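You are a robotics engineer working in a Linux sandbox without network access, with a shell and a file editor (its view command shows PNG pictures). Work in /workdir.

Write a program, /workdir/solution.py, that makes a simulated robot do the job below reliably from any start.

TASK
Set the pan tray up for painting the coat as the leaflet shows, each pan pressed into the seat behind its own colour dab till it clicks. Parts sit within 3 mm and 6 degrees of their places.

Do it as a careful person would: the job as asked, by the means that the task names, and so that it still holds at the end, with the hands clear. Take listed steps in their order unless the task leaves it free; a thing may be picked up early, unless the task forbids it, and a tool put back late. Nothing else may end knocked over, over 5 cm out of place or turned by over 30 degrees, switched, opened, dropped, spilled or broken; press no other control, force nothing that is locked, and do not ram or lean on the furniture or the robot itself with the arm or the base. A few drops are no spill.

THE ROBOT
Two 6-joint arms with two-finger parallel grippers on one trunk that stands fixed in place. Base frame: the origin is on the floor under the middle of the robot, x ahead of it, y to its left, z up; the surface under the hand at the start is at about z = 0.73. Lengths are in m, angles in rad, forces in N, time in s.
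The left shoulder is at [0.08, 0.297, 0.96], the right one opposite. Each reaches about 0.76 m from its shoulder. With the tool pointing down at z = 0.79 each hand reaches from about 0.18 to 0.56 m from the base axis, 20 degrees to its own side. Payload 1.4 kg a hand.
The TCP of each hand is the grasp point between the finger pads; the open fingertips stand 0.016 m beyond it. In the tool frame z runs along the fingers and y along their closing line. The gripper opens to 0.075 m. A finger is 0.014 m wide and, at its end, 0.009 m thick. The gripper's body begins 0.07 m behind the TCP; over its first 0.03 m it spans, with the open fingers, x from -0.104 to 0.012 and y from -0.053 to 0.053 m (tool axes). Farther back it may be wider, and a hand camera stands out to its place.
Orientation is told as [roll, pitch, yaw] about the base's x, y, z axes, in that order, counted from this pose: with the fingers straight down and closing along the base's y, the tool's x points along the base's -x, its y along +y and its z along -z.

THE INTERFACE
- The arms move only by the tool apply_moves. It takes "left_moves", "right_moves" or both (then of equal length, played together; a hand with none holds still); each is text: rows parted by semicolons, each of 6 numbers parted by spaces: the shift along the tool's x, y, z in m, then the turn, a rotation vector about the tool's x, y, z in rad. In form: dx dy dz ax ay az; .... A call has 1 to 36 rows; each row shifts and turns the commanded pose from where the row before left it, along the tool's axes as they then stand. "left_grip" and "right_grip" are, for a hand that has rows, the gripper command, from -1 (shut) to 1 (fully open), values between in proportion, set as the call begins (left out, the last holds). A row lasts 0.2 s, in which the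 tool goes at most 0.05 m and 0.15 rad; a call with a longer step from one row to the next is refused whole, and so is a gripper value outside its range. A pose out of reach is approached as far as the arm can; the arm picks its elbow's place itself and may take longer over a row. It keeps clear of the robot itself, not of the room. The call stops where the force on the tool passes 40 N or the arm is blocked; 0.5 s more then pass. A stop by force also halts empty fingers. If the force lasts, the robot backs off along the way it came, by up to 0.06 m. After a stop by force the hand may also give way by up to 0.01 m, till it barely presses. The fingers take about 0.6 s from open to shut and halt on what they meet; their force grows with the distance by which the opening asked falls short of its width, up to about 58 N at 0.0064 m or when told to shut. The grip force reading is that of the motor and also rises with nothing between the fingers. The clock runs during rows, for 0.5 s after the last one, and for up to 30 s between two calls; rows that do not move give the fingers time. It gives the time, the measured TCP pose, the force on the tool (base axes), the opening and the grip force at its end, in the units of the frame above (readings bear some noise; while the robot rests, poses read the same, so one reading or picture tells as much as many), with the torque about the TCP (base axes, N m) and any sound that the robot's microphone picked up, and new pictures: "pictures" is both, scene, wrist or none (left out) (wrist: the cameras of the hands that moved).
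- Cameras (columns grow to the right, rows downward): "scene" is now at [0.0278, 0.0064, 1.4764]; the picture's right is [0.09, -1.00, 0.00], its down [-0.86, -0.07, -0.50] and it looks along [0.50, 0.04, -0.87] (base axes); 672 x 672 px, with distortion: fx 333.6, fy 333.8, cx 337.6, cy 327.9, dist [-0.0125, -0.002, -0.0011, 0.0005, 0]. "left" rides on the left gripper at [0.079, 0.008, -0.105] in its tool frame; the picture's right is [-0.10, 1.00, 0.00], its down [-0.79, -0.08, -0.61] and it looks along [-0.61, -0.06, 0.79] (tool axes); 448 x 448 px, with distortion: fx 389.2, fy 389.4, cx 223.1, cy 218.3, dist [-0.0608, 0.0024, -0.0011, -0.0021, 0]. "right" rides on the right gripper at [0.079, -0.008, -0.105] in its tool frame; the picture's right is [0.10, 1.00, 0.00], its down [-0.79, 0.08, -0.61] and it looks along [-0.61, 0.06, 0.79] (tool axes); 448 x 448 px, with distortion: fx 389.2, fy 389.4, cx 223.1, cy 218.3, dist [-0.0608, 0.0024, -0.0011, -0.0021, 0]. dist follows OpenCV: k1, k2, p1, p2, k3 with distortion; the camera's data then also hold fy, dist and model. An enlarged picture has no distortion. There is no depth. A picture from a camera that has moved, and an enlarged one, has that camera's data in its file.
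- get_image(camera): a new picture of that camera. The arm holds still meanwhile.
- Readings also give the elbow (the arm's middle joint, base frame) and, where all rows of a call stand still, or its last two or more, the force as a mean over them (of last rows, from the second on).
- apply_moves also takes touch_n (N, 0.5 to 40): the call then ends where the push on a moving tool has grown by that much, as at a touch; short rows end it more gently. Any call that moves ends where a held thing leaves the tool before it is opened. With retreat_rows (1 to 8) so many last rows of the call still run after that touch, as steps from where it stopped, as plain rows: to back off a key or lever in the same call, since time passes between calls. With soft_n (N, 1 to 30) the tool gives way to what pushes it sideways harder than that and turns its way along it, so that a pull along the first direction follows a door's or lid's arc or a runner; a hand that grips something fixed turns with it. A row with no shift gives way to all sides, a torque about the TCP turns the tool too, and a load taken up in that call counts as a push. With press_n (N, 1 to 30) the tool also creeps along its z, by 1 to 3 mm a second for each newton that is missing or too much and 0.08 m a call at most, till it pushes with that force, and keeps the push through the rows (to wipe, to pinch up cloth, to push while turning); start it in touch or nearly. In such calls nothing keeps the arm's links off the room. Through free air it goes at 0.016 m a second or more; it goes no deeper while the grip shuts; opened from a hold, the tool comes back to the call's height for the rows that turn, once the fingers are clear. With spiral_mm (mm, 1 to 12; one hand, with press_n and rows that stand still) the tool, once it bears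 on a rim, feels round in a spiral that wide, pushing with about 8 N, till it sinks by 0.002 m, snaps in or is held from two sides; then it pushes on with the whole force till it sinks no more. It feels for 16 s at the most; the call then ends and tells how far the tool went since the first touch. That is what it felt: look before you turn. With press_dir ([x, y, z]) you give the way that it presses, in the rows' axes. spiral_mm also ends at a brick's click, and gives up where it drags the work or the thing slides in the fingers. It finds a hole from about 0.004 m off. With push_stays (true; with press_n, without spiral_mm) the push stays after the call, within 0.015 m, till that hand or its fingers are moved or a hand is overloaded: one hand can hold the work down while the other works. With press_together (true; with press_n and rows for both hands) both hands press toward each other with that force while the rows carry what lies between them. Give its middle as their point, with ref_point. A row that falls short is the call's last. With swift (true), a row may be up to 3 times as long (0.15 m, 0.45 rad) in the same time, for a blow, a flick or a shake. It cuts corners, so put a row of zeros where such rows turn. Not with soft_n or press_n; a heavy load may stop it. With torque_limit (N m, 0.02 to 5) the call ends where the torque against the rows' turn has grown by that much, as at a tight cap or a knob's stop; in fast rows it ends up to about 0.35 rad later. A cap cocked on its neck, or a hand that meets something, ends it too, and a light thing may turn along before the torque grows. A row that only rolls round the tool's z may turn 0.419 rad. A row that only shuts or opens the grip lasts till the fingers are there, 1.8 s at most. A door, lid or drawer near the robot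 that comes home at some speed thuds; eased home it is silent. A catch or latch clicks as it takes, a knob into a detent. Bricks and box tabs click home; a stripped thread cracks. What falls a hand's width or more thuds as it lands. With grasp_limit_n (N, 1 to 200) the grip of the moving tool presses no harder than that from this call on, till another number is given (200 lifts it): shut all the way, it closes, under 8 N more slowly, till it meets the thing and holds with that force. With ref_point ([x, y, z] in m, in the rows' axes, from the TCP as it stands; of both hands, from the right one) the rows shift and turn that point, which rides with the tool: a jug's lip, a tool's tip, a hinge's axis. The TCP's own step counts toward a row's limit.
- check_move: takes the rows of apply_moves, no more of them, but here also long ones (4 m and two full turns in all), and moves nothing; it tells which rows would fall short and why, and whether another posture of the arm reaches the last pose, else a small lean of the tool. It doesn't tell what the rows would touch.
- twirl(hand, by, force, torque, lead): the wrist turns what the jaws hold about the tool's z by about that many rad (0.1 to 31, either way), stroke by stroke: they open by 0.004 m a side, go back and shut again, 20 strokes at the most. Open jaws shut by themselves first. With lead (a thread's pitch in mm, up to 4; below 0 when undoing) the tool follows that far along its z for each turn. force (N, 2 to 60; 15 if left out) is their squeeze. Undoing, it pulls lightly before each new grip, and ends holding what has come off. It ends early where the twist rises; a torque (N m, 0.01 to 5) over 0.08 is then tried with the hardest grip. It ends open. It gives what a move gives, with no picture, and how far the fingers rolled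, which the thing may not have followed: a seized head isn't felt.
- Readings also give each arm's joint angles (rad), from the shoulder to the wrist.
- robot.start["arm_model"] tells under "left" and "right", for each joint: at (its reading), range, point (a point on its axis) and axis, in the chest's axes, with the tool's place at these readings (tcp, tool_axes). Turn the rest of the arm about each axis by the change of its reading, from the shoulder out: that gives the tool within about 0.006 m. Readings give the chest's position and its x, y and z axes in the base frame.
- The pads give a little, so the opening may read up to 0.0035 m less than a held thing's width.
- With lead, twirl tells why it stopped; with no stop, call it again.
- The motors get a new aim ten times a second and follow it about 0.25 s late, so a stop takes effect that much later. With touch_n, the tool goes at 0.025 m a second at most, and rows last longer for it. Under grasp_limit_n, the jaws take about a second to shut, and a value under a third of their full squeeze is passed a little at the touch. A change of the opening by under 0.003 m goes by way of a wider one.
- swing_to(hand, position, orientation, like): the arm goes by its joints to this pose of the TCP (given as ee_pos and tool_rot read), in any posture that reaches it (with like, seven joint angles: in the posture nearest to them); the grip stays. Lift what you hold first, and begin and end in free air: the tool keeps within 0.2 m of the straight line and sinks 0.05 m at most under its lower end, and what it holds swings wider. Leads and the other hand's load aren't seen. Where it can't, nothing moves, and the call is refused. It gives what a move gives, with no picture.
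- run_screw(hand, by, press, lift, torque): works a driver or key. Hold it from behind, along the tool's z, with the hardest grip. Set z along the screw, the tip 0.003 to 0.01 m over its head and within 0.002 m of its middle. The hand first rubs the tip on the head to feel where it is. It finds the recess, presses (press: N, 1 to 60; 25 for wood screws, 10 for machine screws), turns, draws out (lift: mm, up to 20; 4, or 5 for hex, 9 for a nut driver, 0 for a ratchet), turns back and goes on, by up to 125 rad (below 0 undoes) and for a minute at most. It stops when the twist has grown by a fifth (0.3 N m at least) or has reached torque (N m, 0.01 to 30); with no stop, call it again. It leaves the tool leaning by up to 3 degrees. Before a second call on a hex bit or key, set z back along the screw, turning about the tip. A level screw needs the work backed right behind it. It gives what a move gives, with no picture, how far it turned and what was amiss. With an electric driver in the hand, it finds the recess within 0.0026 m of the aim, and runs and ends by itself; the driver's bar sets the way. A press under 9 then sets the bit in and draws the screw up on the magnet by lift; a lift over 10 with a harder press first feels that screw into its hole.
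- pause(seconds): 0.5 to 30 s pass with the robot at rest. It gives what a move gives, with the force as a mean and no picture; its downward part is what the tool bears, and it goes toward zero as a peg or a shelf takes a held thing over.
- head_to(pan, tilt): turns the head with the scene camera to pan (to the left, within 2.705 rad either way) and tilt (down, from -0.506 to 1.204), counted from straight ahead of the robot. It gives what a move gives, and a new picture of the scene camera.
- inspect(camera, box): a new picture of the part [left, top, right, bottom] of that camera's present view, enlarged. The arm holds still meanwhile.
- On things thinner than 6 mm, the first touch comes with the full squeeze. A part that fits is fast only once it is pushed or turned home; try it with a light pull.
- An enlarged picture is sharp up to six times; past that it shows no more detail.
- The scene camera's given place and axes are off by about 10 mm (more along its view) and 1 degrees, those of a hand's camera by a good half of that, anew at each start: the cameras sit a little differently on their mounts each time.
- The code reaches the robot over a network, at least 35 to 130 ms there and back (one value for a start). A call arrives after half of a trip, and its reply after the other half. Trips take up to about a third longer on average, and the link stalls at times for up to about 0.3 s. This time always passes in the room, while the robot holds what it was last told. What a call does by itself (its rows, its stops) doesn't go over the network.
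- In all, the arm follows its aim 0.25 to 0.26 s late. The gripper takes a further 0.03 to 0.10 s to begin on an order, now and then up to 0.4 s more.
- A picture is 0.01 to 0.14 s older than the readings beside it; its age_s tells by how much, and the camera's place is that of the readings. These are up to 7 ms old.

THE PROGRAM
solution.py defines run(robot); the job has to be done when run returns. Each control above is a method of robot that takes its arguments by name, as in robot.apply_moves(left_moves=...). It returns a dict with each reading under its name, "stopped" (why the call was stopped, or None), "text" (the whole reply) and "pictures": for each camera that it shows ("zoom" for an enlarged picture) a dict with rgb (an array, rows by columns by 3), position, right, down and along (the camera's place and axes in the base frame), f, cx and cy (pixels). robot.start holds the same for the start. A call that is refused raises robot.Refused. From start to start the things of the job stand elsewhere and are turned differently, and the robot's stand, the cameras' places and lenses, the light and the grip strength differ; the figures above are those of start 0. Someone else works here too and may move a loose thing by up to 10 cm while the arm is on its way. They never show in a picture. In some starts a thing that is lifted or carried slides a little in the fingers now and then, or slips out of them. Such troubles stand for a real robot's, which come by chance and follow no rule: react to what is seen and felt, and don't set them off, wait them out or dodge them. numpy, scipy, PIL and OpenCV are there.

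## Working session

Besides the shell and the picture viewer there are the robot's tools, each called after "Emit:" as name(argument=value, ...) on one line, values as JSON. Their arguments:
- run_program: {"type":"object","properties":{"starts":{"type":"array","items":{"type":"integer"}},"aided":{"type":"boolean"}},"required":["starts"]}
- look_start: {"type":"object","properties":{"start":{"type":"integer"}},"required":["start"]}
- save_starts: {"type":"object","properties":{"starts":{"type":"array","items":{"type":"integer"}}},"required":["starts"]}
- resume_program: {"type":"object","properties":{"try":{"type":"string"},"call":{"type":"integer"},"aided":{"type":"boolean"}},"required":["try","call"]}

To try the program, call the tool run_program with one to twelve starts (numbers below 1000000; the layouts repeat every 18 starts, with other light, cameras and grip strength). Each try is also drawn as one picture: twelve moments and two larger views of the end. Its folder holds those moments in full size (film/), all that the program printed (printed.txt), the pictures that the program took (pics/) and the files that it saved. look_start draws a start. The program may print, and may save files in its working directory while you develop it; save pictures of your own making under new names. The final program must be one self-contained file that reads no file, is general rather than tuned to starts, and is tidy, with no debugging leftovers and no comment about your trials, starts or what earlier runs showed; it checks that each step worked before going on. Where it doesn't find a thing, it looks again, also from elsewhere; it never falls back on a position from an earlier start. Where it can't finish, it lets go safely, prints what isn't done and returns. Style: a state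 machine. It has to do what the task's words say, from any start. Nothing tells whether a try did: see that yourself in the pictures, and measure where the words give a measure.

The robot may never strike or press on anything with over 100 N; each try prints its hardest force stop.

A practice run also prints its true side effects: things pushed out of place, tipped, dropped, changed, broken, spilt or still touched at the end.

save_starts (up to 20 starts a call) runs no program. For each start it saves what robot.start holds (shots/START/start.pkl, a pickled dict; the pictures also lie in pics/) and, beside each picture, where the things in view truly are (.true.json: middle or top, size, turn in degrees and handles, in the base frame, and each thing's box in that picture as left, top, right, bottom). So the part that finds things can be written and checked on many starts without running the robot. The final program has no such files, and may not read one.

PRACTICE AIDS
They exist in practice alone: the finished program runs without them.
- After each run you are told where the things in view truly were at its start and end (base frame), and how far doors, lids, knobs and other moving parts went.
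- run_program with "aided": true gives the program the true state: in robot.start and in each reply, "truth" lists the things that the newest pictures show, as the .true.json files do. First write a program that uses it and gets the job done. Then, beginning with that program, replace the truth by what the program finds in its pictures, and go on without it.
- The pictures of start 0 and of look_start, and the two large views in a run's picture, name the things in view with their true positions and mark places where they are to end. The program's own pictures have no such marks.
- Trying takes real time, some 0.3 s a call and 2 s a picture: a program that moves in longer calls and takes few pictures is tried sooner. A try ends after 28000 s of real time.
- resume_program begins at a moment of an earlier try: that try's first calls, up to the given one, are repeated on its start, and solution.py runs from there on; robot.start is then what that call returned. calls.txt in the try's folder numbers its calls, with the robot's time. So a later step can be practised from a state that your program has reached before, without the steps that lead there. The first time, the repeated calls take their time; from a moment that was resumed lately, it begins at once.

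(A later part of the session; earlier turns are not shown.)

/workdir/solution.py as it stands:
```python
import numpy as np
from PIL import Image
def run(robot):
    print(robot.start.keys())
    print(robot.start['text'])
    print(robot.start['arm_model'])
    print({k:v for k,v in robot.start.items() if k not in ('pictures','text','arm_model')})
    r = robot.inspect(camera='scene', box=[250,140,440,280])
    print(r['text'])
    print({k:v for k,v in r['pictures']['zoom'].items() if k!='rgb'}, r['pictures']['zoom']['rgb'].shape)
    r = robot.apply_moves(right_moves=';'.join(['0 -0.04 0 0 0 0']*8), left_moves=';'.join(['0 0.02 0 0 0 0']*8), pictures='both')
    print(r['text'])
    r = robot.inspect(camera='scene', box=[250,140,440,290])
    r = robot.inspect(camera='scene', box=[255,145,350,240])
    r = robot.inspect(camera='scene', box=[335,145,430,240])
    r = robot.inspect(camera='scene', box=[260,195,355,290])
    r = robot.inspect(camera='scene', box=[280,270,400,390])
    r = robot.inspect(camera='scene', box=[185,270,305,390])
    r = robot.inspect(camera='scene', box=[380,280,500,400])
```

```bash
cd /workdir/dev && cat > explib.py <<'EOF'
import numpy as np, pickle, time
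from scipy.spatial.transform import Rotation as Rot
R0=np.diag([-1.,1,-1])
def toolR(yaw=0,lean=0,side=0):
    return Rot.from_euler('z',yaw,degrees=True).as_matrix()@Rot.from_euler('y',-lean,degrees=True).as_matrix()@Rot.from_euler('x',side,degrees=True).as_matrix()@R0
class Bot:
    def __init__(s,robot):
        s.robot=robot; s.r=robot.start; s.log=[('start',{},robot.start,'')]
    def call(s,name,tag='',**k):
        t=time.time()
        r=getattr(s.robot,name)(**k)
        s.log.append((name,k,r,tag))
        if 'left_ee_pos' in r: s.r=r
        return r
    def pose(s,h):
        return np.array(s.r[h+'_ee_pos']),Rot.from_euler('xyz',s.r[h+'_tool_rot']).as_matrix()@R0
    def rows(s,p0,Ra,p1,Rb,step=0.03,astep=0.12,n=None):
        rv=Rot.from_matrix(Ra.T@Rb).as_rotvec()
        n=n or int(max(1,np.ceil(np.linalg.norm(p1-p0)/step),np.ceil(np.linalg.norm(rv)/astep)))
        out=[];R=Ra
        for i in range(n):
            d=R.T@(p1-p0)/n
            out.append(' '.join(f'{v:.6f}' for v in (*d,*(rv/n))))
            R=R@Rot.from_rotvec(rv/n).as_matrix()
        return out
    def go(s,h,p,R,tag='',still=0,step=0.03,**k):
        p0,Ra=s.pose(h)
        rows=s.rows(p0,Ra,np.array(p,float),R,step)+['0 0 0 0 0 0']*still
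        r=s.call('apply_moves',tag,**{h+'_moves':';'.join(rows)},**k)
        s.show(h,tag,p,R); return r
    def rel(s,h,d,tag='',still=0,step=0.03,**k):
        p0,Ra=s.pose(h)
        return s.go(h,p0+np.array(d),Ra,tag,still,step,**k)
    def show(s,h,tag,p=None,R=None):
        p1,Rb=s.pose(h)
        e='' if p is None else f' err {np.round((p1-p)*1000,1)} {np.round(Rot.from_matrix(Rb@R.T).as_rotvec(degrees=True),1)}'
        print(f"{len(s.log)-1} {tag} t={s.r['time_s']} {h} {p1}{e} F={s.r[h+'_contact_force']} w={s.r[h+'_width']} st={s.r['stopped']}")
    def save(s):
        pickle.dump(s.log,open('log.pkl','wb'))
EOF
cat > e1.py <<'EOF'
def run(robot):
    b=Bot(robot)
    t0=time.time()
    b.go('right',[0.25,-0.42,0.95],toolR(),'park')
    b.go('left',[0.25,0.45,0.95],toolR(),'park',pictures='scene')
    b.call('inspect','tray',camera='scene',box=[280,270,398,388])
    for bx in ([280,285,345,350],[335,285,400,350],[280,315,345,380],[335,315,400,380]):
        b.call('inspect','trayq',camera='scene',box=bx)
    b.call('inspect','above',camera='scene',box=[355,240,411,296])
    print('real',time.time()-t0)
    b.go('left',[0.42,0.06,0.86],toolR(0,0),'a',pictures='both')
    for i in range(3): b.rel('left',[0,0,0],'zero')
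    b.go('left',[0.42,0.06,0.86],toolR(0,0),'a2',pictures='wrist')
    b.call('inspect','full',camera='left',box=[0,0,448,448])
    for i in range(6): b.rel('left',[0.001,0,0],'x+1')
    for i in range(6): b.rel('left',[-0.001,0,0],'x-1')
    for i in range(6): b.rel('left',[0,0.001,0],'y+1')
    for i in range(6): b.rel('left',[0,-0.001,0],'y-1')
    for i in range(6): b.rel('left',[0,0,0.001],'z+1')
    for i in range(6): b.rel('left',[0,0,-0.001],'z-1')
    print('real',time.time()-t0)
    for p,R in (([0.40,0.06,0.83],toolR(0,0)),([0.45,0.08,0.83],toolR(0,15)),([0.48,0.04,0.83],toolR(0,30)),([0.44,0.03,0.86],toolR(-60,0)),([0.44,0.1,0.86],toolR(60,0)),([0.40,0.06,0.90],toolR(0,-20))):
        b.go('left',p,R,'view',pictures='wrist')
        b.call('inspect','full',camera='left',box=[0,0,448,448])
    b.go('left',[0.35,0.05,0.92],toolR(-90,0),'showhand',pictures='both')
    b.go('right',[0.35,-0.17,0.88],toolR(90,40),'look',pictures='both')
    b.call('inspect','full',camera='right',box=[0,0,448,448])
    b.go('left',[0.35,0.05,0.92],toolR(0,0),'showhand',pictures='both',left_grip=-1)
    b.call('inspect','full',camera='right',box=[0,0,448,448])
    b.call('inspect','hand',camera='scene',box=[250,230,400,380])
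    print('real',time.time()-t0)
    b.save()
EOF
cat explib.py e1.py > ../solution.py
```

```text
(no output)
```

Emit:
run_program(starts=[0])

```text
start 0: the program ran to its end; ended at 71 s after 68 calls; force stops 0; side effects: none; picture: runs/003_start0/film.png
truly, at the start (base frame, m): steel dipper middle [0.466, -0.22, 0.753], turned 25.0 degrees; mixing dish middle [0.535, -0.164, 0.747], turned -10.0 degrees; black brush rest middle [0.279, -0.041, 0.75], turned -45.0 degrees; blue sable brush middle [0.326, -0.222, 0.751], turned -180.0 degrees; yellow sable brush middle [0.386, -0.222, 0.751], turned -180.0 degrees; olive green pan middle [0.32, 0.335, 0.745], turned -90.0 degrees; ultramarine blue pan middle [0.32, 0.277, 0.745], turned -90.0 degrees; lemon yellow pan middle [0.32, 0.219, 0.745], turned -90.0 degrees; crimson red pan middle [0.395, 0.335, 0.745], turned -90.0 degrees; chestnut orange pan middle [0.395, 0.277, 0.745], turned -90.0 degrees; rose pink pan middle [0.395, 0.219, 0.745], turned -90.0 degrees; white pan middle [0.47, 0.335, 0.745], turned -90.0 degrees; black pan middle [0.47, 0.277, 0.745], turned -90.0 degrees; violet pan middle [0.463, 0.201, 0.745], turned -112.0 degrees; umber brown pan middle [0.545, 0.335, 0.745], turned -90.0 degrees; pan tray middle [0.45, 0.03, 0.755], turned -90.0 degrees
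truly, at the end (base frame, m): steel dipper middle [0.706, -0.298, 0.745], turned -108.0 degrees; mixing dish middle [0.535, -0.164, 0.747], turned -10.0 degrees; black brush rest middle [0.279, -0.041, 0.75], turned -45.0 degrees; blue sable brush middle [0.326, -0.222, 0.751], turned -180.0 degrees; yellow sable brush middle [0.386, -0.222, 0.751], turned -180.0 degrees; olive green pan middle [0.32, 0.335, 0.745], turned -90.0 degrees; ultramarine blue pan middle [0.32, 0.277, 0.745], turned -90.0 degrees; lemon yellow pan middle [0.32, 0.219, 0.745], turned -90.0 degrees; crimson red pan middle [0.395, 0.335, 0.745], turned -90.0 degrees; chestnut orange pan middle [0.395, 0.277, 0.745], turned -90.0 degrees; rose pink pan middle [0.395, 0.219, 0.745], turned -90.0 degrees; white pan middle [0.47, 0.335, 0.745], turned -90.0 degrees; black pan middle [0.47, 0.277, 0.745], turned -90.0 degrees; violet pan middle [0.463, 0.201, 0.745], turned -112.0 degrees; umber brown pan middle [0.545, 0.335, 0.745], turned -90.0 degrees; pan tray middle [0.45, 0.03, 0.755], turned -90.0 degrees
 -0. ] F=[-2.4, 1.8, 0.1] w=0.0751 st=None
39 z+1 t=35.7 left [0.4211 0.0607 0.8578] err [ 0.2  0.  -0.9] [0. 0. 0.] F=[-1.1, 1.2, 0.0] w=0.0751 st=None
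40 z+1 t=36.6 left [0.4213 0.0604 0.8597] err [ 0.2 -0.3  0.9] [0. 0. 0.] F=[-1.5, 0.7, -0.6] w=0.0751 st=None
41 z+1 t=37.5 left [0.4215 0.0606 0.8597] err [ 0.2  0.2 -1. ] [0. 0. 0.] F=[-0.5, 1.3, 0.0] w=0.0751 st=None
42 z+1 t=38.3 left [0.422  0.0601 0.861 ] err [ 0.5 -0.5  0.3] [-0.1 -0.1 -0. ] F=[-1.1, 1.2, -0.5] w=0.0751 st=None
43 z+1 t=39.2 left [0.4219 0.0605 0.8625] err [-0.1  0.4  0.5] [0.1 0.1 0.1] F=[-1.5, 0.9, -0.7] w=0.0751 st=None
44 z+1 t=40.1 left [0.4218 0.0603 0.8626] err [-0.1 -0.2 -0.9] [ 0.  -0.  -0.1] F=[0.3, 0.6, -0.4] w=0.0751 st=None
45 z-1 t=41.0 left [0.4217 0.0601 0.8622] err [-0.1 -0.2  0.6] [0. 0. 0.] F=[0.2, 0.3, 0.1] w=0.0751 st=None
46 z-1 t=41.8 left [0.421  0.0608 0.8616] err [-0.7  0.7  0.4] [-0.   0.1 -0. ] F=[1.0, 0.3, -0.6] w=0.0751 st=None
47 z-1 t=42.7 left [0.4209 0.0607 0.8615] err [-0.1 -0.1  0.9] [0. 0. 0.] F=[-0.3, -0.1, -0.2] w=0.0751 st=None
48 z-1 t=43.5 left [0.421  0.0608 0.8606] err [0.1 0.1 0.1] [0. 0. 0.] F=[1.6, -1.1, 0.9] w=0.0751 st=None
49 z-1 t=44.4 left [0.4208 0.0606 0.8604] err [-0.2 -0.2  0.8] [0. 0. 0.] F=[1.2, 0.2, 0.2] w=0.0751 st=None
50 z-1 t=45.3 left [0.421  0.0604 0.86  ] err [ 0.2 -0.2  0.6] [0. 0. 0.] F=[1.5, -0.2, 0.4] w=0.0751 st=None
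real 59.268428325653076
51 view t=46.3 left [0.4009 0.0617 0.8239] err [ 0.9  1.7 -6.1] [ 0.5 -0.1  0.1] F=[5.9, -3.5, -0.7] w=0.0751 st=None
53 view t=47.8 left [0.447  0.0781 0.8299] err [-3.  -1.9 -0.1] [-0.4  0.7  0.1] F=[-1.0, 0.0, -0.6] w=0.0751 st=None
55 view t=49.3 left [0.4822 0.0397 0.8342] err [ 2.2 -0.3  4.2] [-0.1 -0.7 -0.2] F=[1.2, -0.5, 1.1] w=0.0751 st=None
57 view t=52.3 left [0.4406 0.0321 0.8607] err [0.6 2.1 0.7] [ 0.4 -0.4  0.2] F=[-7.3, 6.4, -0.7] w=0.0751 st=None
59 view t=56.8 left [0.4373 0.0977 0.855 ] err [-2.7 -2.3 -5. ] [ 0.2  0.8 -0.3] F=[-4.9, 2.0, -0.3] w=0.0751 st=None
61 view t=59.2 left [0.4127 0.0746 0.8879] err [ 12.7  14.6 -12.1] [ 3.  -6.5 19. ] F=[-6.8, 3.2, -1.0] w=0.0751 st=None
63 showhand t=63.4 left [0.3487 0.049  0.9181] err [-1.3 -1.  -1.9] [-0.   0.6  0.2] F=[3.8, -4.0, 0.8] w=0.0751 st=None
64 look t=67.1 right [ 0.3512 -0.1732  0.882 ] err [ 1.2 -3.2  2. ] [-0.   0.3 -0.5] F=[3.6, -0.7, 0.4] w=0.075 st=None
66 showhand t=70.9 left [0.3489 0.0488 0.9193] err [-1.1 -1.2 -0.7] [ 0.2 -0.  -1. ] F=[-3.4, 3.1, -1.1] w=0.0002 st=None
real 96.7152271270752
```

```bash
cd /workdir; d=$(ls -d runs/* | tail -1); ls $d $d/pics/*.png | tr '\n' ' '; cat $d/printed.txt
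```

```text
runs/003_start0/pics/000_left.png runs/003_start0/pics/000_right.png runs/003_start0/pics/000_scene.png runs/003_start0/pics/002_scene.png runs/003_start0/pics/003_zoom.png runs/003_start0/pics/004_zoom.png runs/003_start0/pics/005_zoom.png runs/003_start0/pics/006_zoom.png runs/003_start0/pics/007_zoom.png runs/003_start0/pics/008_zoom.png runs/003_start0/pics/009_left.png runs/003_start0/pics/009_scene.png runs/003_start0/pics/013_left.png runs/003_start0/pics/014_zoom.png runs/003_start0/pics/057_left.png runs/003_start0/pics/058_zoom.png runs/003_start0/pics/059_left.png runs/003_start0/pics/061_zoom.png runs/003_start0/pics/062_left.png runs/003_start0/pics/063_zoom.png runs/003_start0/pics/064_left.png runs/003_start0/pics/065_zoom.png runs/003_start0/pics/066_left.png runs/003_start0/pics/068_zoom.png runs/003_start0/pics/069_left.png runs/003_start0/pics/070_zoom.png runs/003_start0/pics/071_left.png runs/003_start0/pics/071_scene.png runs/003_start0/pics/072_right.png runs/003_start0/pics/072_scene.png runs/003_start0/pics/073_zoom.png runs/003_start0/pics/074_left.png runs/003_start0/pics/074_scene.png runs/003_start0/pics/075_zoom.png runs/003_start0/pics/076_zoom.png  runs/003_start0: calls.txt film film.png log.pkl pics printed.txt solution.py 1 park t=3.3 right [ 0.2467 -0.4175  0.9493] err [-3.3  2.5 -0.7] [-0.2  0.4  0. ] F=[-1.4, 2.4, -0.5] w=0.075 st=None
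2 park t=5.4 left [0.2462 0.448  0.9518] err [-3.8 -2.   1.8] [-0.1  0.1  0. ] F=[-1.8, -1.1, -1.0] w=0.0751 st=None
real 14.489114046096802
9 a t=10.1 left [0.4221 0.0613 0.8612] err [2.1 1.3 1.2] [-0.7  0.1 -0.2] F=[-6.6, 4.0, -1.5] w=0.0751 st=None
10 zero t=11.0 left [0.4226 0.0609 0.8614] err [ 0.5 -0.4  0.2] [-0.1 -0.1 -0.1] F=[-1.0, 1.3, -0.6] w=0.0751 st=None
11 zero t=11.9 left [0.4226 0.0609 0.8614] err [0. 0. 0.] [0. 0. 0.] F=[-0.9, 1.0, -0.9] w=0.0751 st=None
12 zero t=12.8 left [0.4226 0.0609 0.8614] err [0. 0. 0.] [0. 0. 0.] F=[-2.3, 1.3, -0.1] w=0.0751 st=None
13 a2 t=13.7 left [0.4215 0.0601 0.8602] err [1.5 0.1 0.2] [ 0.5 -0.2  0.2] F=[-5.2, 4.2, -0.4] w=0.0751 st=None
15 x+1 t=14.8 left [0.4215 0.0604 0.8592] err [-1.   0.3 -1. ] [ 0.1  0.  -0.1] F=[-1.8, 1.2, -0.3] w=0.0751 st=None
16 x+1 t=15.6 left [0.4225 0.0604 0.8592] err [0. 0. 0.] [ 0.  -0.   0.1] F=[-1.4, 1.4, -0.9] w=0.0751 st=None
17 x+1 t=16.5 left [0.4232 0.0601 0.8592] err [-0.3 -0.3  0. ] [0. 0. 0.] F=[-1.9, 1.2, 0.0] w=0.0751 st=None
18 x+1 t=17.3 left [0.4241 0.0597 0.859 ] err [-0.1 -0.4 -0.2] [-0.1 -0.1 -0. ] F=[-2.1, 0.3, 0.3] w=0.0751 st=None
19 x+1 t=18.2 left [0.4253 0.059  0.8589] err [ 0.2 -0.7 -0.1] [0. 0. 0.] F=[-1.8, 1.2, 0.0] w=0.0751 st=None
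20 x+1 t=19.0 left [0.4264 0.0597 0.8588] err [ 0.1  0.7 -0.1] [0.1 0.1 0.1] F=[-7.7, 4.0, -1.3] w=0.0751 st=None
21 x-1 t=19.9 left [0.4261 0.0588 0.8585] err [ 0.7 -0.9 -0.3] [ 0.  -0.  -0.1] F=[1.1, -0.7, -0.3] w=0.0751 st=None
22 x-1 t=20.8 left [0.4254 0.0588 0.8581] err [ 0.3  0.  -0.4] [-0.   0.1  0. ] F=[1.3, -1.4, 0.4] w=0.0751 st=None
23 x-1 t=21.6 left [0.4235 0.0603 0.8561] err [-0.9  1.5 -2. ] [ 0.3  0.3 -0. ] F=[1.1, -1.7, -0.2] w=0.0751 st=None
24 x-1 t=22.5 left [0.4224 0.0608 0.8545] err [-0.1  0.5 -1.6] [0.1 0.2 0.1] F=[2.0, -0.2, 0.1] w=0.0751 st=None
25 x-1 t=23.3 left [0.4202 0.0605 0.8543] err [-1.2 -0.3 -0.2] [-0.   0.1 -0.1] F=[1.2, -0.5, -2.0] w=0.0751 st=None
26 x-1 t=24.2 left [0.4203 0.0612 0.8533] err [ 1.1  0.7 -1. ] [0.1 0.1 0.1] F=[2.8, -0.5, -0.4] w=0.0751 st=None
27 y+1 t=25.1 left [0.4202 0.0612 0.8533] err [-0.1 -1.   0. ] [0. 0. 0.] F=[2.4, -1.4, -0.3] w=0.0751 st=None
28 y+1 t=25.9 left [0.4203 0.062  0.8543] err [ 0.1 -0.2  1. ] [-0.1 -0.1 -0.1] F=[3.4, -1.5, -0.1] w=0.0751 st=None
29 y+1 t=26.8 left [0.4201 0.0632 0.8538] err [-0.2  0.2 -0.5] [0.1 0.1 0.2] F=[1.4, -1.2, -0.3] w=0.0751 st=None
30 y+1 t=27.7 left [0.4192 0.0637 0.8543] err [-0.9 -0.5  0.5] [0. 0. 0.] F=[1.7, -1.6, 1.3] w=0.0751 st=None
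31 y+1 t=28.6 left [0.4196 0.0646 0.8541] err [ 0.4 -0.1 -0.2] [0. 0. 0.] F=[1.6, -1.5, -0.6] w=0.0751 st=None
32 y+1 t=29.4 left [0.4189 0.0657 0.8546] err [-0.7  0.1  0.5] [0. 0. 0.] F=[1.4, -1.8, -0.3] w=0.0751 st=None
33 y-1 t=30.3 left [0.4185 0.0652 0.8545] err [-0.4  0.5 -0.1] [-0.   0.1 -0.1] F=[0.2, -0.5, -0.2] w=0.0751 st=None
34 y-1 t=31.2 left [0.4185 0.065  0.8547] err [0.  0.8 0.2] [ 0.  -0.1 -0. ] F=[-0.2, 0.2, -0.6] w=0.0751 st=None
35 y-1 t=32.1 left [0.4192 0.0641 0.8551] err [0.7 0.1 0.4] [-0.1 -0.1 -0.1] F=[-0.9, 0.9, -0.7] w=0.0751 st=None
36 y-1 t=33.1 left [0.4194 0.0635 0.8557] err [0.2 0.4 0.6] [-0.1 -0.1  0. ] F=[-1.3, 0.7, 0.3] w=0.0751 st=None
37 y-1 t=33.9 left [0.4209 0.0618 0.8574] err [ 1.5 -0.7  1.7] [-0.2 -0.4  0. ] F=[-2.0, 1.0, -0.4] w=0.0751 st=None
38 y-1 t=34.8 left [0.4209 0.0607 0.8577] err [ 0.  -0.1  0.3] [ 0.  -0.1 -0. ] F=[-2.4, 1.8, 0.1] w=0.0751 st=None
39 z+1 t=35.7 left [0.4211 0.0607 0.8578] err [ 0.2  0.  -0.9] [0. 0. 0.] F=[-1.1, 1.2, 0.0] w=0.0751 st=None
40 z+1 t=36.6 left [0.4213 0.0604 0.8597] err [ 0.2 -0.3  0.9] [0. 0. 0.] F=[-1.5, 0.7, -0.6] w=0.0751 st=None
41 z+1 t=37.5 left [0.4215 0.0606 0.8597] err [ 0.2  0.2 -1. ] [0. 0. 0.] F=[-0.5, 1.3, 0.0] w=0.0751 st=None
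42 z+1 t=38.3 left [0.422  0.0601 0.861 ] err [ 0.5 -0.5  0.3] [-0.1 -0.1 -0. ] F=[-1.1, 1.2, -0.5] w=0.0751 st=None
43 z+1 t=39.2 left [0.4219 0.0605 0.8625] err [-0.1  0.4  0.5] [0.1 0.1 0.1] F=[-1.5, 0.9, -0.7] w=0.0751 st=None
44 z+1 t=40.1 left [0.4218 0.0603 0.8626] err [-0.1 -0.2 -0.9] [ 0.  -0.  -0.1] F=[0.3, 0.6, -0.4] w=0.0751 st=None
45 z-1 t=41.0 left [0.4217 0.0601 0.8622] err [-0.1 -0.2  0.6] [0. 0. 0.] F=[0.2, 0.3, 0.1] w=0.0751 st=None
46 z-1 t=41.8 left [0.421  0.0608 0.8616] err [-0.7  0.7  0.4] [-0.   0.1 -0. ] F=[1.0, 0.3, -0.6] w=0.0751 st=None
47 z-1 t=42.7 left [0.4209 0.0607 0.8615] err [-0.1 -0.1  0.9] [0. 0. 0.] F=[-0.3, -0.1, -0.2] w=0.0751 st=None
48 z-1 t=43.5 left [0.421  0.0608 0.8606] err [0.1 0.1 0.1] [0. 0. 0.] F=[1.6, -1.1, 0.9] w=0.0751 st=None
49 z-1 t=44.4 left [0.4208 0.0606 0.8604] err [-0.2 -0.2  0.8] [0. 0. 0.] F=[1.2, 0.2, 0.2] w=0.0751 st=None
50 z-1 t=45.3 left [0.421  0.0604 0.86  ] err [ 0.2 -0.2  0.6] [0. 0. 0.] F=[1.5, -0.2, 0.4] w=0.0751 st=None
real 59.268428325653076
51 view t=46.3 left [0.4009 0.0617 0.8239] err [ 0.9  1.7 -6.1] [ 0.5 -0.1  0.1] F=[5.9, -3.5, -0.7] w=0.0751 st=None
53 view t=47.8 left [0.447  0.0781 0.8299] err [-3.  -1.9 -0.1] [-0.4  0.7  0.1] F=[-1.0, 0.0, -0.6] w=0.0751 st=None
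55 view t=49.3 left [0.4822 0.0397 0.8342] err [ 2.2 -0.3  4.2] [-0.1 -0.7 -0.2] F=[1.2, -0.5, 1.1] w=0.0751 st=None
57 view t=52.3 left [0.4406 0.0321 0.8607] err [0.6 2.1 0.7] [ 0.4 -0.4  0.2] F=[-7.3, 6.4, -0.7] w=0.0751 st=None
59 view t=56.8 left [0.4373 0.0977 0.855 ] err [-2.7 -2.3 -5. ] [ 0.2  0.8 -0.3] F=[-4.9, 2.0, -0.3] w=0.0751 st=None
61 view t=59.2 left [0.4127 0.0746 0.8879] err [ 12.7  14.6 -12.1] [ 3.  -6.5 19. ] F=[-6.8, 3.2, -1.0] w=0.0751 st=None
63 showhand t=63.4 left [0.3487 0.049  0.9181] err [-1.3 -1.  -1.9] [-0.   0.6  0.2] F=[3.8, -4.0, 0.8] w=0.0751 st=None
64 look t=67.1 right [ 0.3512 -0.1732  0.882 ] err [ 1.2 -3.2  2. ] [-0.   0.3 -0.5] F=[3.6, -0.7, 0.4] w=0.075 st=None
66 showhand t=70.9 left [0.3489 0.0488 0.9193] err [-1.1 -1.2 -0.7] [ 0.2 -0.  -1. ] F=[-3.4, 3.1, -1.1] w=0.0002 st=None
real 96.7152271270752
```

```bash
cd /workdir/runs/003_start0/pics; cat > /workdir/dev/mont.py <<'EOF'
import sys
from PIL import Image
def mont(files,out,cols=3,size=560):
    rows=(len(files)+cols-1)//cols
    W=Image.new('RGB',(cols*size,rows*size))
    for i,f in enumerate(files):
        im=(Image.open(f) if isinstance(f,str) else Image.fromarray(f)).convert('RGB')
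        im.thumbnail((size,size)) if max(im.size)>size else None
        if max(im.size)<size:
            k=size/max(im.size); im=im.resize((int(im.size[0]*k),int(im.size[1]*k)),Image.LANCZOS)
        W.paste(im,((i%cols)*size,(i//cols)*size))
    W.save(out)
if __name__=='__main__':
    mont(sys.argv[4:],sys.argv[1],int(sys.argv[2]),int(sys.argv[3]))
EOF
python3 /workdir/dev/mont.py /tmp/a.png 3 448 013_left.png 057_left.png 059_left.png 062_left.png 064_left.png 066_left.png;  python3 /workdir/dev/mont.py /tmp/b.png 2 600 073_zoom.png 075_zoom.png 076_zoom.png 074_left.png; cat 014_zoom.json 008_zoom.json 004_zoom.json; file 014_zoom.png 008_zoom.png
```

```text
{"position": [0.3426, 0.066, 0.9643], "right": [0.0945, 0.9955, 0.0107], "down": [0.7836, -0.081, 0.616], "along": [0.6141, -0.0499, -0.7878], "f": 371.4, "cx": 221.7, "cy": 217.3, "age_s": 0.031}{"position": [0.0278, 0.0064, 1.4764], "right": [0.0856, -0.9963, 0.0], "down": [-0.8634, -0.0742, -0.4991], "along": [0.4972, 0.0427, -0.8666], "f": 3997.0, "cx": -207.9, "cy": 1053.2, "age_s": 0.038}{"position": [0.0278, 0.0064, 1.4764], "right": [0.0856, -0.9963, 0.0], "down": [-0.8634, -0.0742, -0.4991], "along": [0.4972, 0.0427, -0.8666], "f": 3447.9, "cx": 595.6, "cy": 443.3, "age_s": 0.047}bash: file: command not found
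```

View /tmp/a.png

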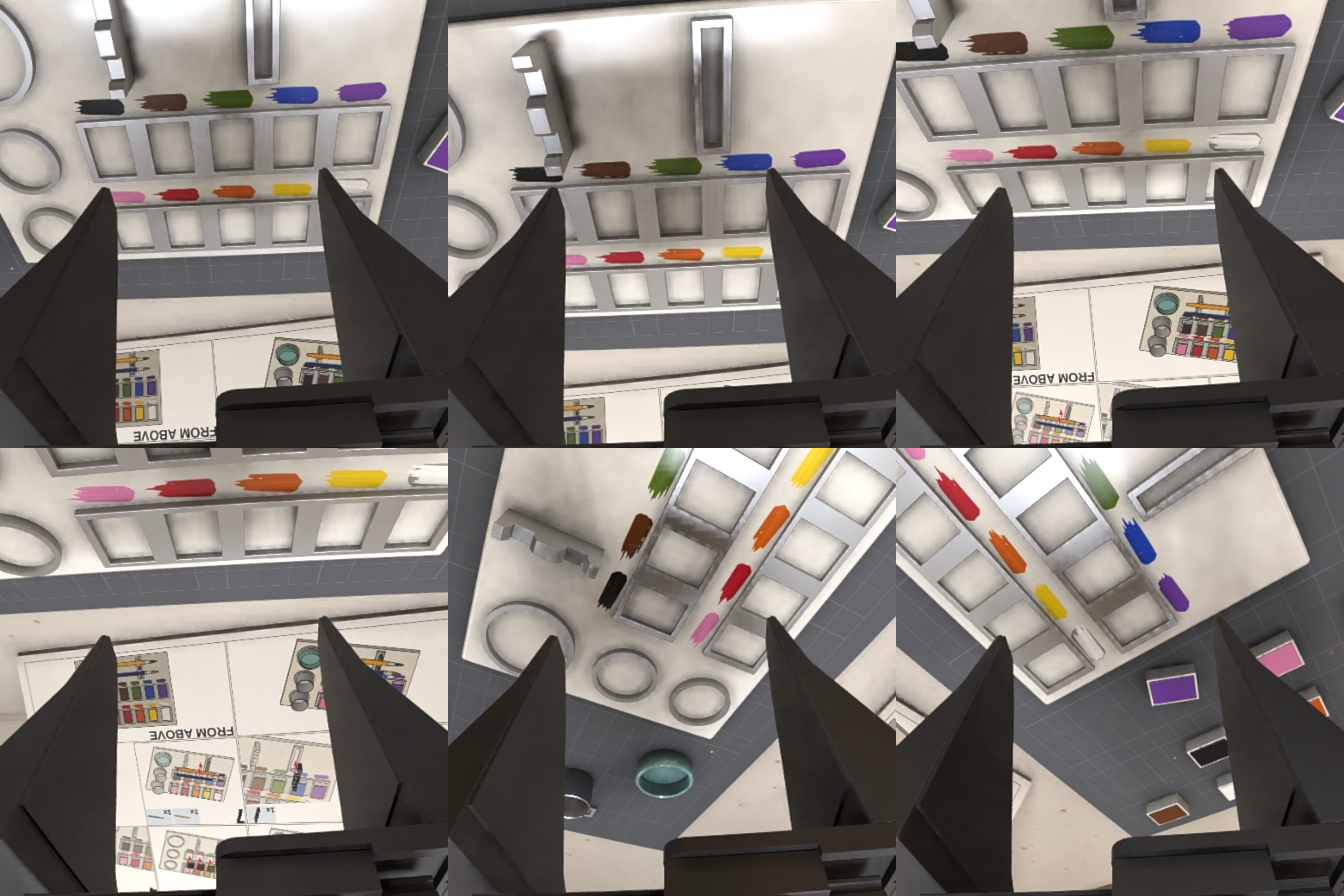

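View /tmp/b.png

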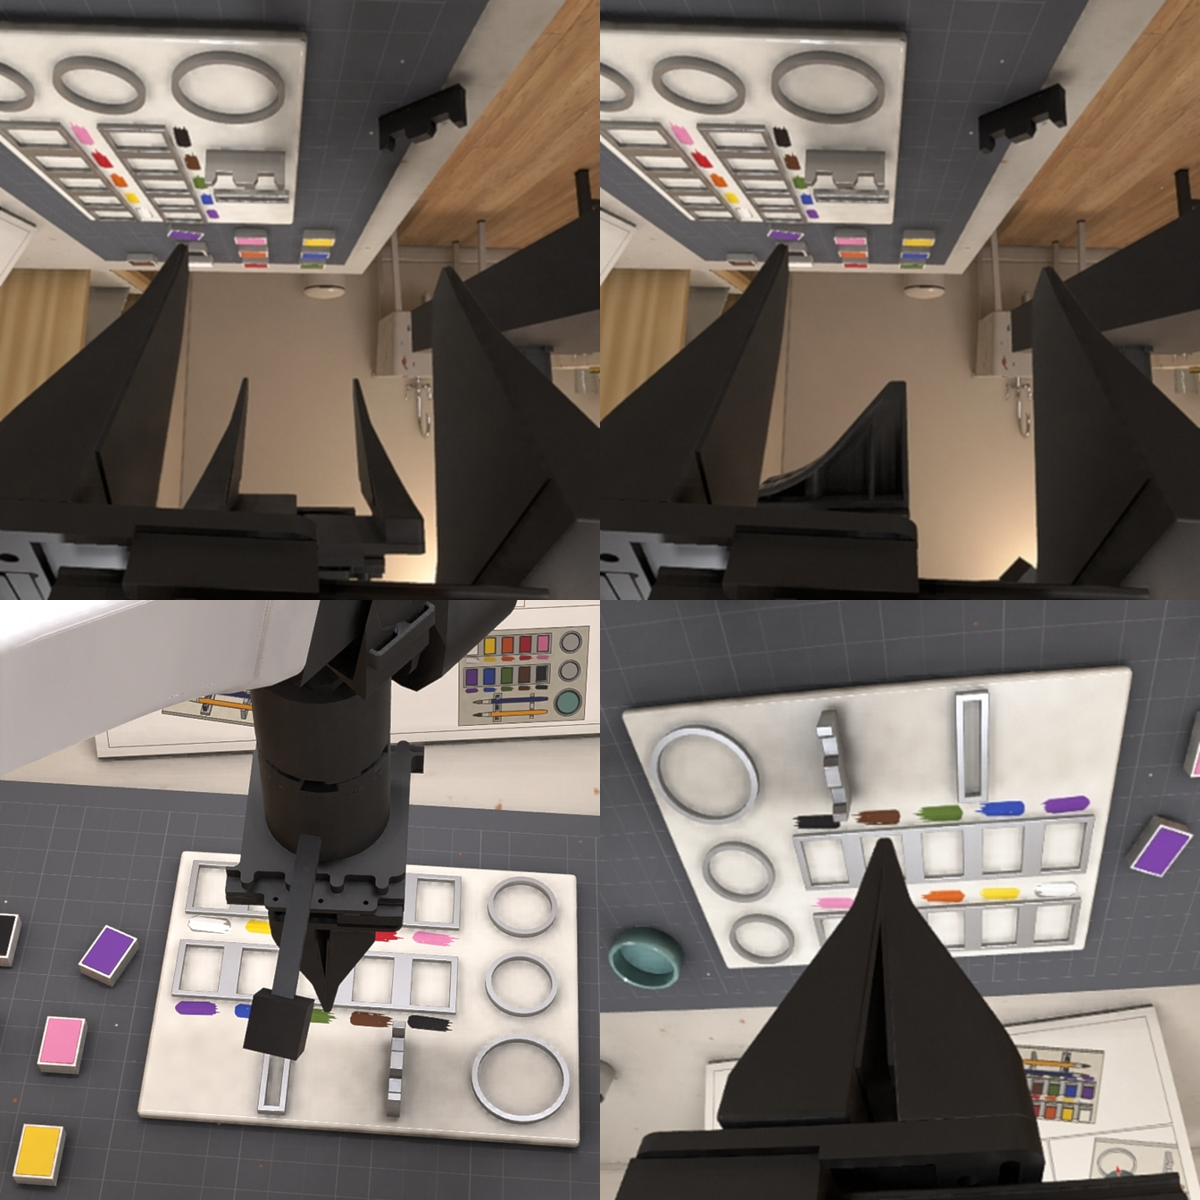

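View /workdir/runs/003_start0/pics/008_zoom.png

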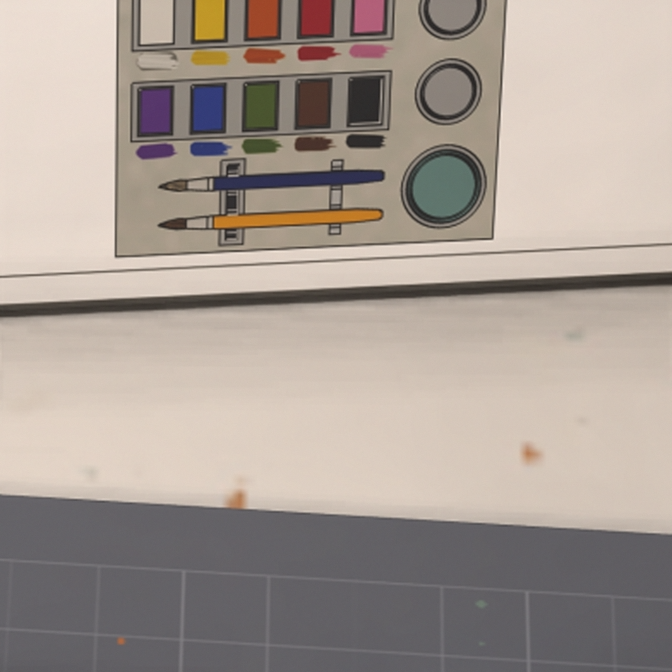

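```bash
cd /workdir/runs/003_start0/pics; python3 /workdir/dev/mont.py /tmp/a.png 2 672 004_zoom.png 005_zoom.png 006_zoom.png 007_zoom.png; python3 -c "
from PIL import Image
print(Image.open('014_zoom.png').size)"
```

```text
(448, 448)
```

View /tmp/a.png

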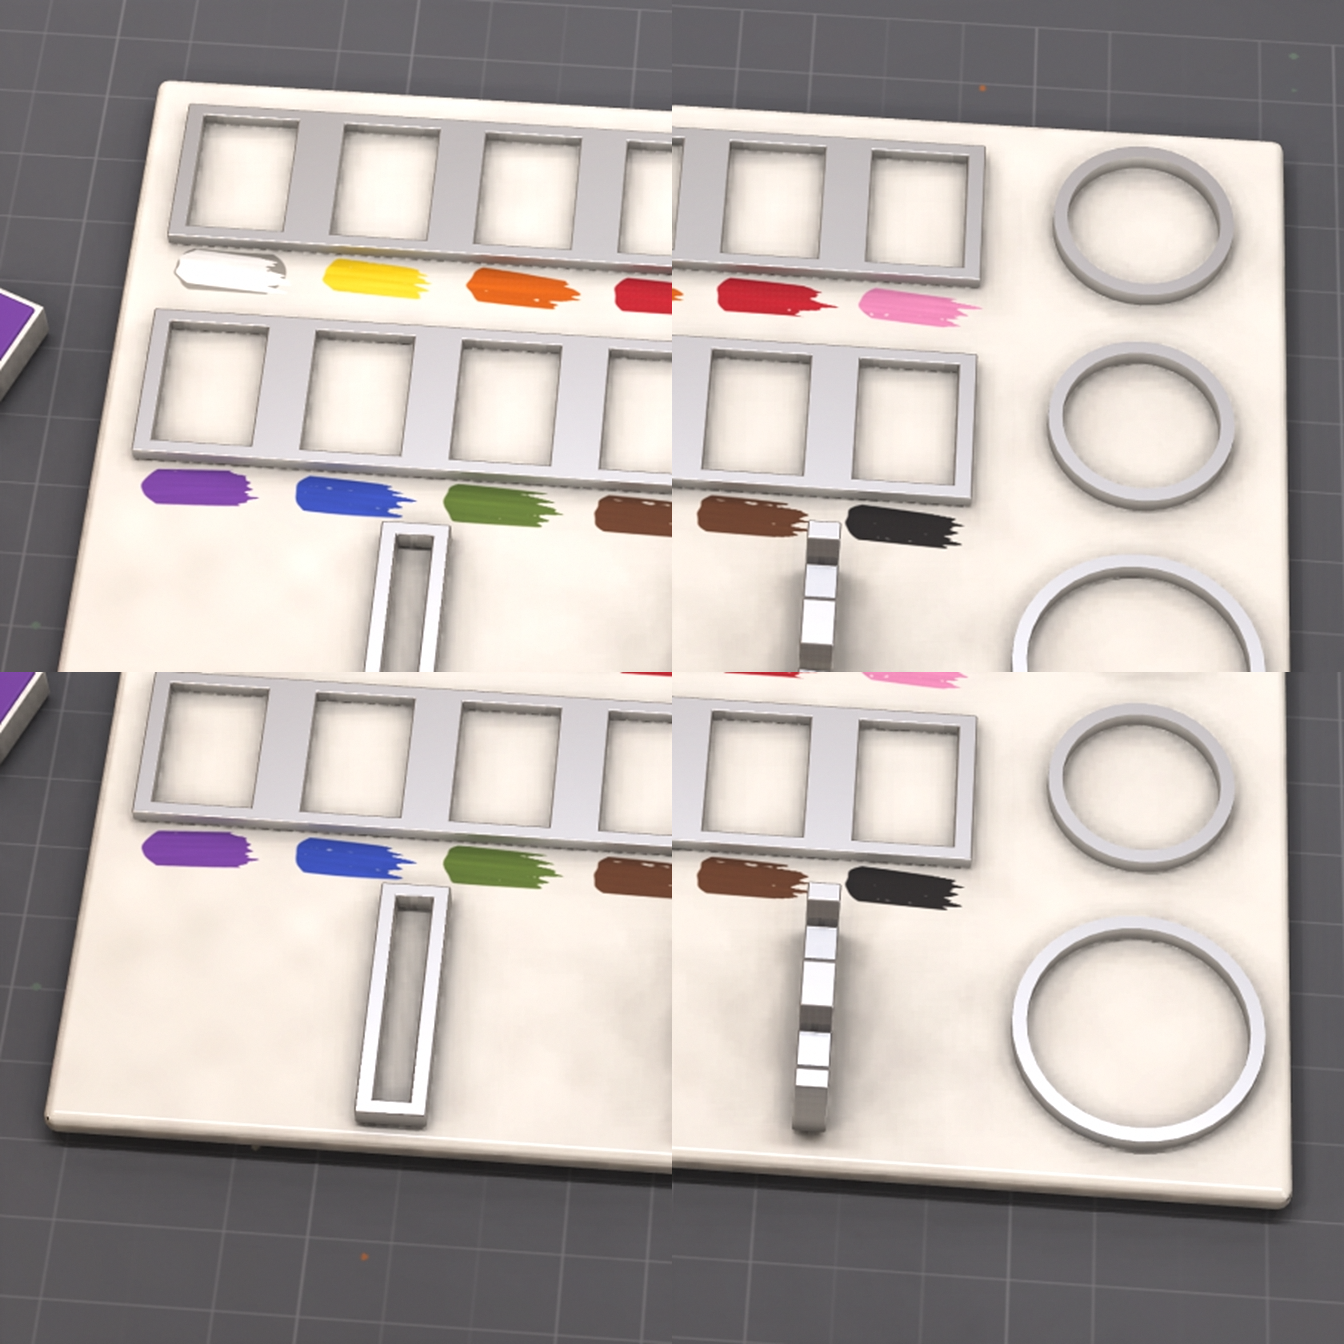

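```bash
cd /workdir/dev && cat > geo0.py <<'EOF'
import pickle,numpy as np
log=pickle.load(open('../runs/003_start0/log.pkl','rb'))
for i,(n,k,r,t) in enumerate(log):
    if r.get('pictures'): print(i,n,t,{c:[k for k in p if k!='rgb'][4:] for c,p in r['pictures'].items()})
def bp(p,u,v,z):
    d=np.array(p['along'])+(u-p['cx'])/p['f']*np.array(p['right'])+(v-p['cy'])/p['f']*np.array(p['down'])
    return (p['position']+d*(z-p['position'][2])/d[2])
P=[log[i][2]['pictures']['zoom'] for i in (4,5,6,7)]
def B(u,v,z):
    i=(u>=672)+2*(v>=672)
    return np.round((bp(P[i],u%672,v%672,z)-[0.45,0.03,0.738])*1000,1)
for nm,u,v,z in [('BL',160,80,.746),('BR',1282,143,.746),('FL',46,1110,.746),('FR',1291,1188,.746),
 ('frB bl',190,104,.751),('frB fl',168,235,.751),('frB br',985,146,.751),('frB fr',980,279,.751),
 ('s0 bl',203,115,.751),('s0 br',300,121,.751),('s0 fl',187,226,.751),('s0 fr',285,232,.751),('s4 bl',871,150,.751),('s4 br',970,156,.751),('s4 fl',865,261,.751),('s4 fr',963,267,.751),
 ('frF bl',156,309,.751),('frF fl',133,451,.751),('frF br',977,354,.751),('frF fr',971,499,.751),
 ('s5 bl',170,321,.751),('s5 fr',253,447,.751),('s9 bl',858,358,.751),('s9 fr',955,486,.751),
 ('r1 l',1053,222,.751),('r1 r',1235,222,.751),('r1 li',1067,222,.751),('r1 t',1143,147,.751),('r1 b',1143,296,.751),
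 ('r2 l',1048,420,.751),('r2 r',1236,425,.751),('r2 t',1142,342,.751),('r2 b',1142,502,.751),
 ('r3 l',1012,1025,.751),('r3 r',1266,1030,.751),('r3 li',1027,1025,.751),('r3 t',1140,915,.751),('r3 b',1140,1142,.751),
 ('slot bl',382,883,.754),('slot br',450,887,.754),('slot fl',356,1110,.754),('slot fr',426,1115,.754),('sloti bl',395,896,.754),('sloti fr',412,1102,.754),
 ('rest bl',809,883,.773),('rest br',840,884,.773),('rest b2',809,897,.773),('rest m1',804,961,.773),('rest m2',801,1004,.773),('rest f1',797,1069,.773),('rest fl',796,1085,.773),('rest fr',827,1086,.773),
 ('white',230,271,.746),('yellow',375,279,.746),('orange',522,288,.746),('red',770,298,.746),('pink',915,307,.746),('violet',197,487,.746),('black',903,526,.746)]:
    print(nm,B(u,v,z))
EOF
python3 geo0.py
```

```text
0 start  {'scene': ['f', 'cx', 'cy', 'fy', 'dist', 'model', 'age_s'], 'right': ['f', 'cx', 'cy', 'fy', 'dist', 'model', 'age_s'], 'left': ['f', 'cx', 'cy', 'fy', 'dist', 'model', 'age_s']}
2 apply_moves park {'scene': ['f', 'cx', 'cy', 'fy', 'dist', 'model', 'age_s']}
3 inspect tray {'zoom': ['f', 'cx', 'cy', 'age_s']}
4 inspect trayq {'zoom': ['f', 'cx', 'cy', 'age_s']}
5 inspect trayq {'zoom': ['f', 'cx', 'cy', 'age_s']}
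6 inspect trayq {'zoom': ['f', 'cx', 'cy', 'age_s']}
7 inspect trayq {'zoom': ['f', 'cx', 'cy', 'age_s']}
8 inspect above {'zoom': ['f', 'cx', 'cy', 'age_s']}
9 apply_moves a {'scene': ['f', 'cx', 'cy', 'fy', 'dist', 'model', 'age_s'], 'left': ['f', 'cx', 'cy', 'fy', 'dist', 'model', 'age_s']}
13 apply_moves a2 {'left': ['f', 'cx', 'cy', 'fy', 'dist', 'model', 'age_s']}
14 inspect full {'zoom': ['f', 'cx', 'cy', 'age_s']}
51 apply_moves view {'left': ['f', 'cx', 'cy', 'fy', 'dist', 'model', 'age_s']}
52 inspect full {'zoom': ['f', 'cx', 'cy', 'age_s']}
53 apply_moves view {'left': ['f', 'cx', 'cy', 'fy', 'dist', 'model', 'age_s']}
54 inspect full {'zoom': ['f', 'cx', 'cy', 'age_s']}
55 apply_moves view {'left': ['f', 'cx', 'cy', 'fy', 'dist', 'model', 'age_s']}
56 inspect full {'zoom': ['f', 'cx', 'cy', 'age_s']}
57 apply_moves view {'left': ['f', 'cx', 'cy', 'fy', 'dist', 'model', 'age_s']}
58 inspect full {'zoom': ['f', 'cx', 'cy', 'age_s']}
59 apply_moves view {'left': ['f', 'cx', 'cy', 'fy', 'dist', 'model', 'age_s']}
60 inspect full {'zoom': ['f', 'cx', 'cy', 'age_s']}
61 apply_moves view {'left': ['f', 'cx', 'cy', 'fy', 'dist', 'model', 'age_s']}
62 inspect full {'zoom': ['f', 'cx', 'cy', 'age_s']}
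63 apply_moves showhand {'scene': ['f', 'cx', 'cy', 'fy', 'dist', 'model', 'age_s'], 'left': ['f', 'cx', 'cy', 'fy', 'dist', 'model', 'age_s']}
64 apply_moves look {'scene': ['f', 'cx', 'cy', 'fy', 'dist', 'model', 'age_s'], 'right': ['f', 'cx', 'cy', 'fy', 'dist', 'model', 'age_s']}
65 inspect full {'zoom': ['f', 'cx', 'cy', 'age_s']}
66 apply_moves showhand {'scene': ['f', 'cx', 'cy', 'fy', 'dist', 'model', 'age_s'], 'left': ['f', 'cx', 'cy', 'fy', 'dist', 'model', 'age_s']}
67 inspect full {'zoom': ['f', 'cx', 'cy', 'age_s']}
68 inspect hand {'zoom': ['f', 'cx', 'cy', 'age_s']}
BL [ 95.9 134.7   8. ]
BR [  98.6 -129.6    8. ]
FL [-95.7 132.9   8. ]
FR [ -92.7 -131.9    8. ]
frB bl [ 85.5 124.8  13. ]
frB fl [ 45.  124.5  13. ]
frB br [ 87.6 -53.3  13. ]
frB fr [ 47.2 -53.8  13. ]
s0 bl [ 82.3 120.9  13. ]
s0 br [82.6 95.9 13. ]
s0 fl [ 48.1 120.1  13. ]
s0 fr [48.4 95.3 13. ]
s4 bl [ 83.8 -24.3  13. ]
s4 br [ 84.2 -49.6  13. ]
s4 fl [ 50.  -24.9  13. ]
s4 fr [ 50.4 -49.4  13. ]
frF bl [ 23.  124.2  13. ]
frF fl [-17.8 123.7  13. ]
frF br [ 25.2 -54.1  13. ]
frF fr [-15.8 -54.5  13. ]
s5 bl [ 19.8 120.2  13. ]
s5 fr [-14.2  94.9  13. ]
s9 bl [ 21.5 -24.9  13. ]
s9 fr [-12.6 -50.5  13. ]
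r1 l [ 65.8 -71.4  13. ]
r1 r [  69.7 -117.1   13. ]
r1 li [ 66.1 -74.9  13. ]
r1 t [ 90.7 -93.5  13. ]
r1 b [ 45.6 -94.5  13. ]
r2 l [  7.8 -72.2  13. ]
r2 r [  10.3 -117.8   13. ]
r2 t [ 32.1 -94.5  13. ]
r2 b [-13.1 -95.5  13. ]
r3 l [-59.  -66.1  13. ]
r3 r [ -55.2 -125.4   13. ]
r3 li [-58.7 -69.6  13. ]
r3 t [-27.2 -95.3  13. ]
r3 b [-86.4 -96.6  13. ]
slot bl [-33.5  61.   16. ]
slot br [-33.1  44.7  16. ]
slot fl [-93.2  60.1  16. ]
slot fr [-93.   43.9  16. ]
sloti bl [-36.7  57.5  16. ]
sloti fr [-90.   47.4  16. ]
rest bl [-37.3 -16.3  35. ]
rest br [-36.9 -23.5  35. ]
rest b2 [-41.  -16.6  35. ]
rest m1 [-57.7 -16.6  35. ]
rest m2 [-68.8 -16.7  35. ]
rest f1 [-85.2 -16.9  35. ]
rest fl [-89.2 -17.   35. ]
rest fr [-88.8 -24.   35. ]
white [ 38.8 108.4   8. ]
yellow [39.6 71.7  8. ]
orange [40.1 34.6  8. ]
red [40.2 -1.9  8. ]
pink [ 40.7 -38.2   8. ]
violet [-23.6 107.7   8. ]
black [-21.8 -38.7   8. ]
```

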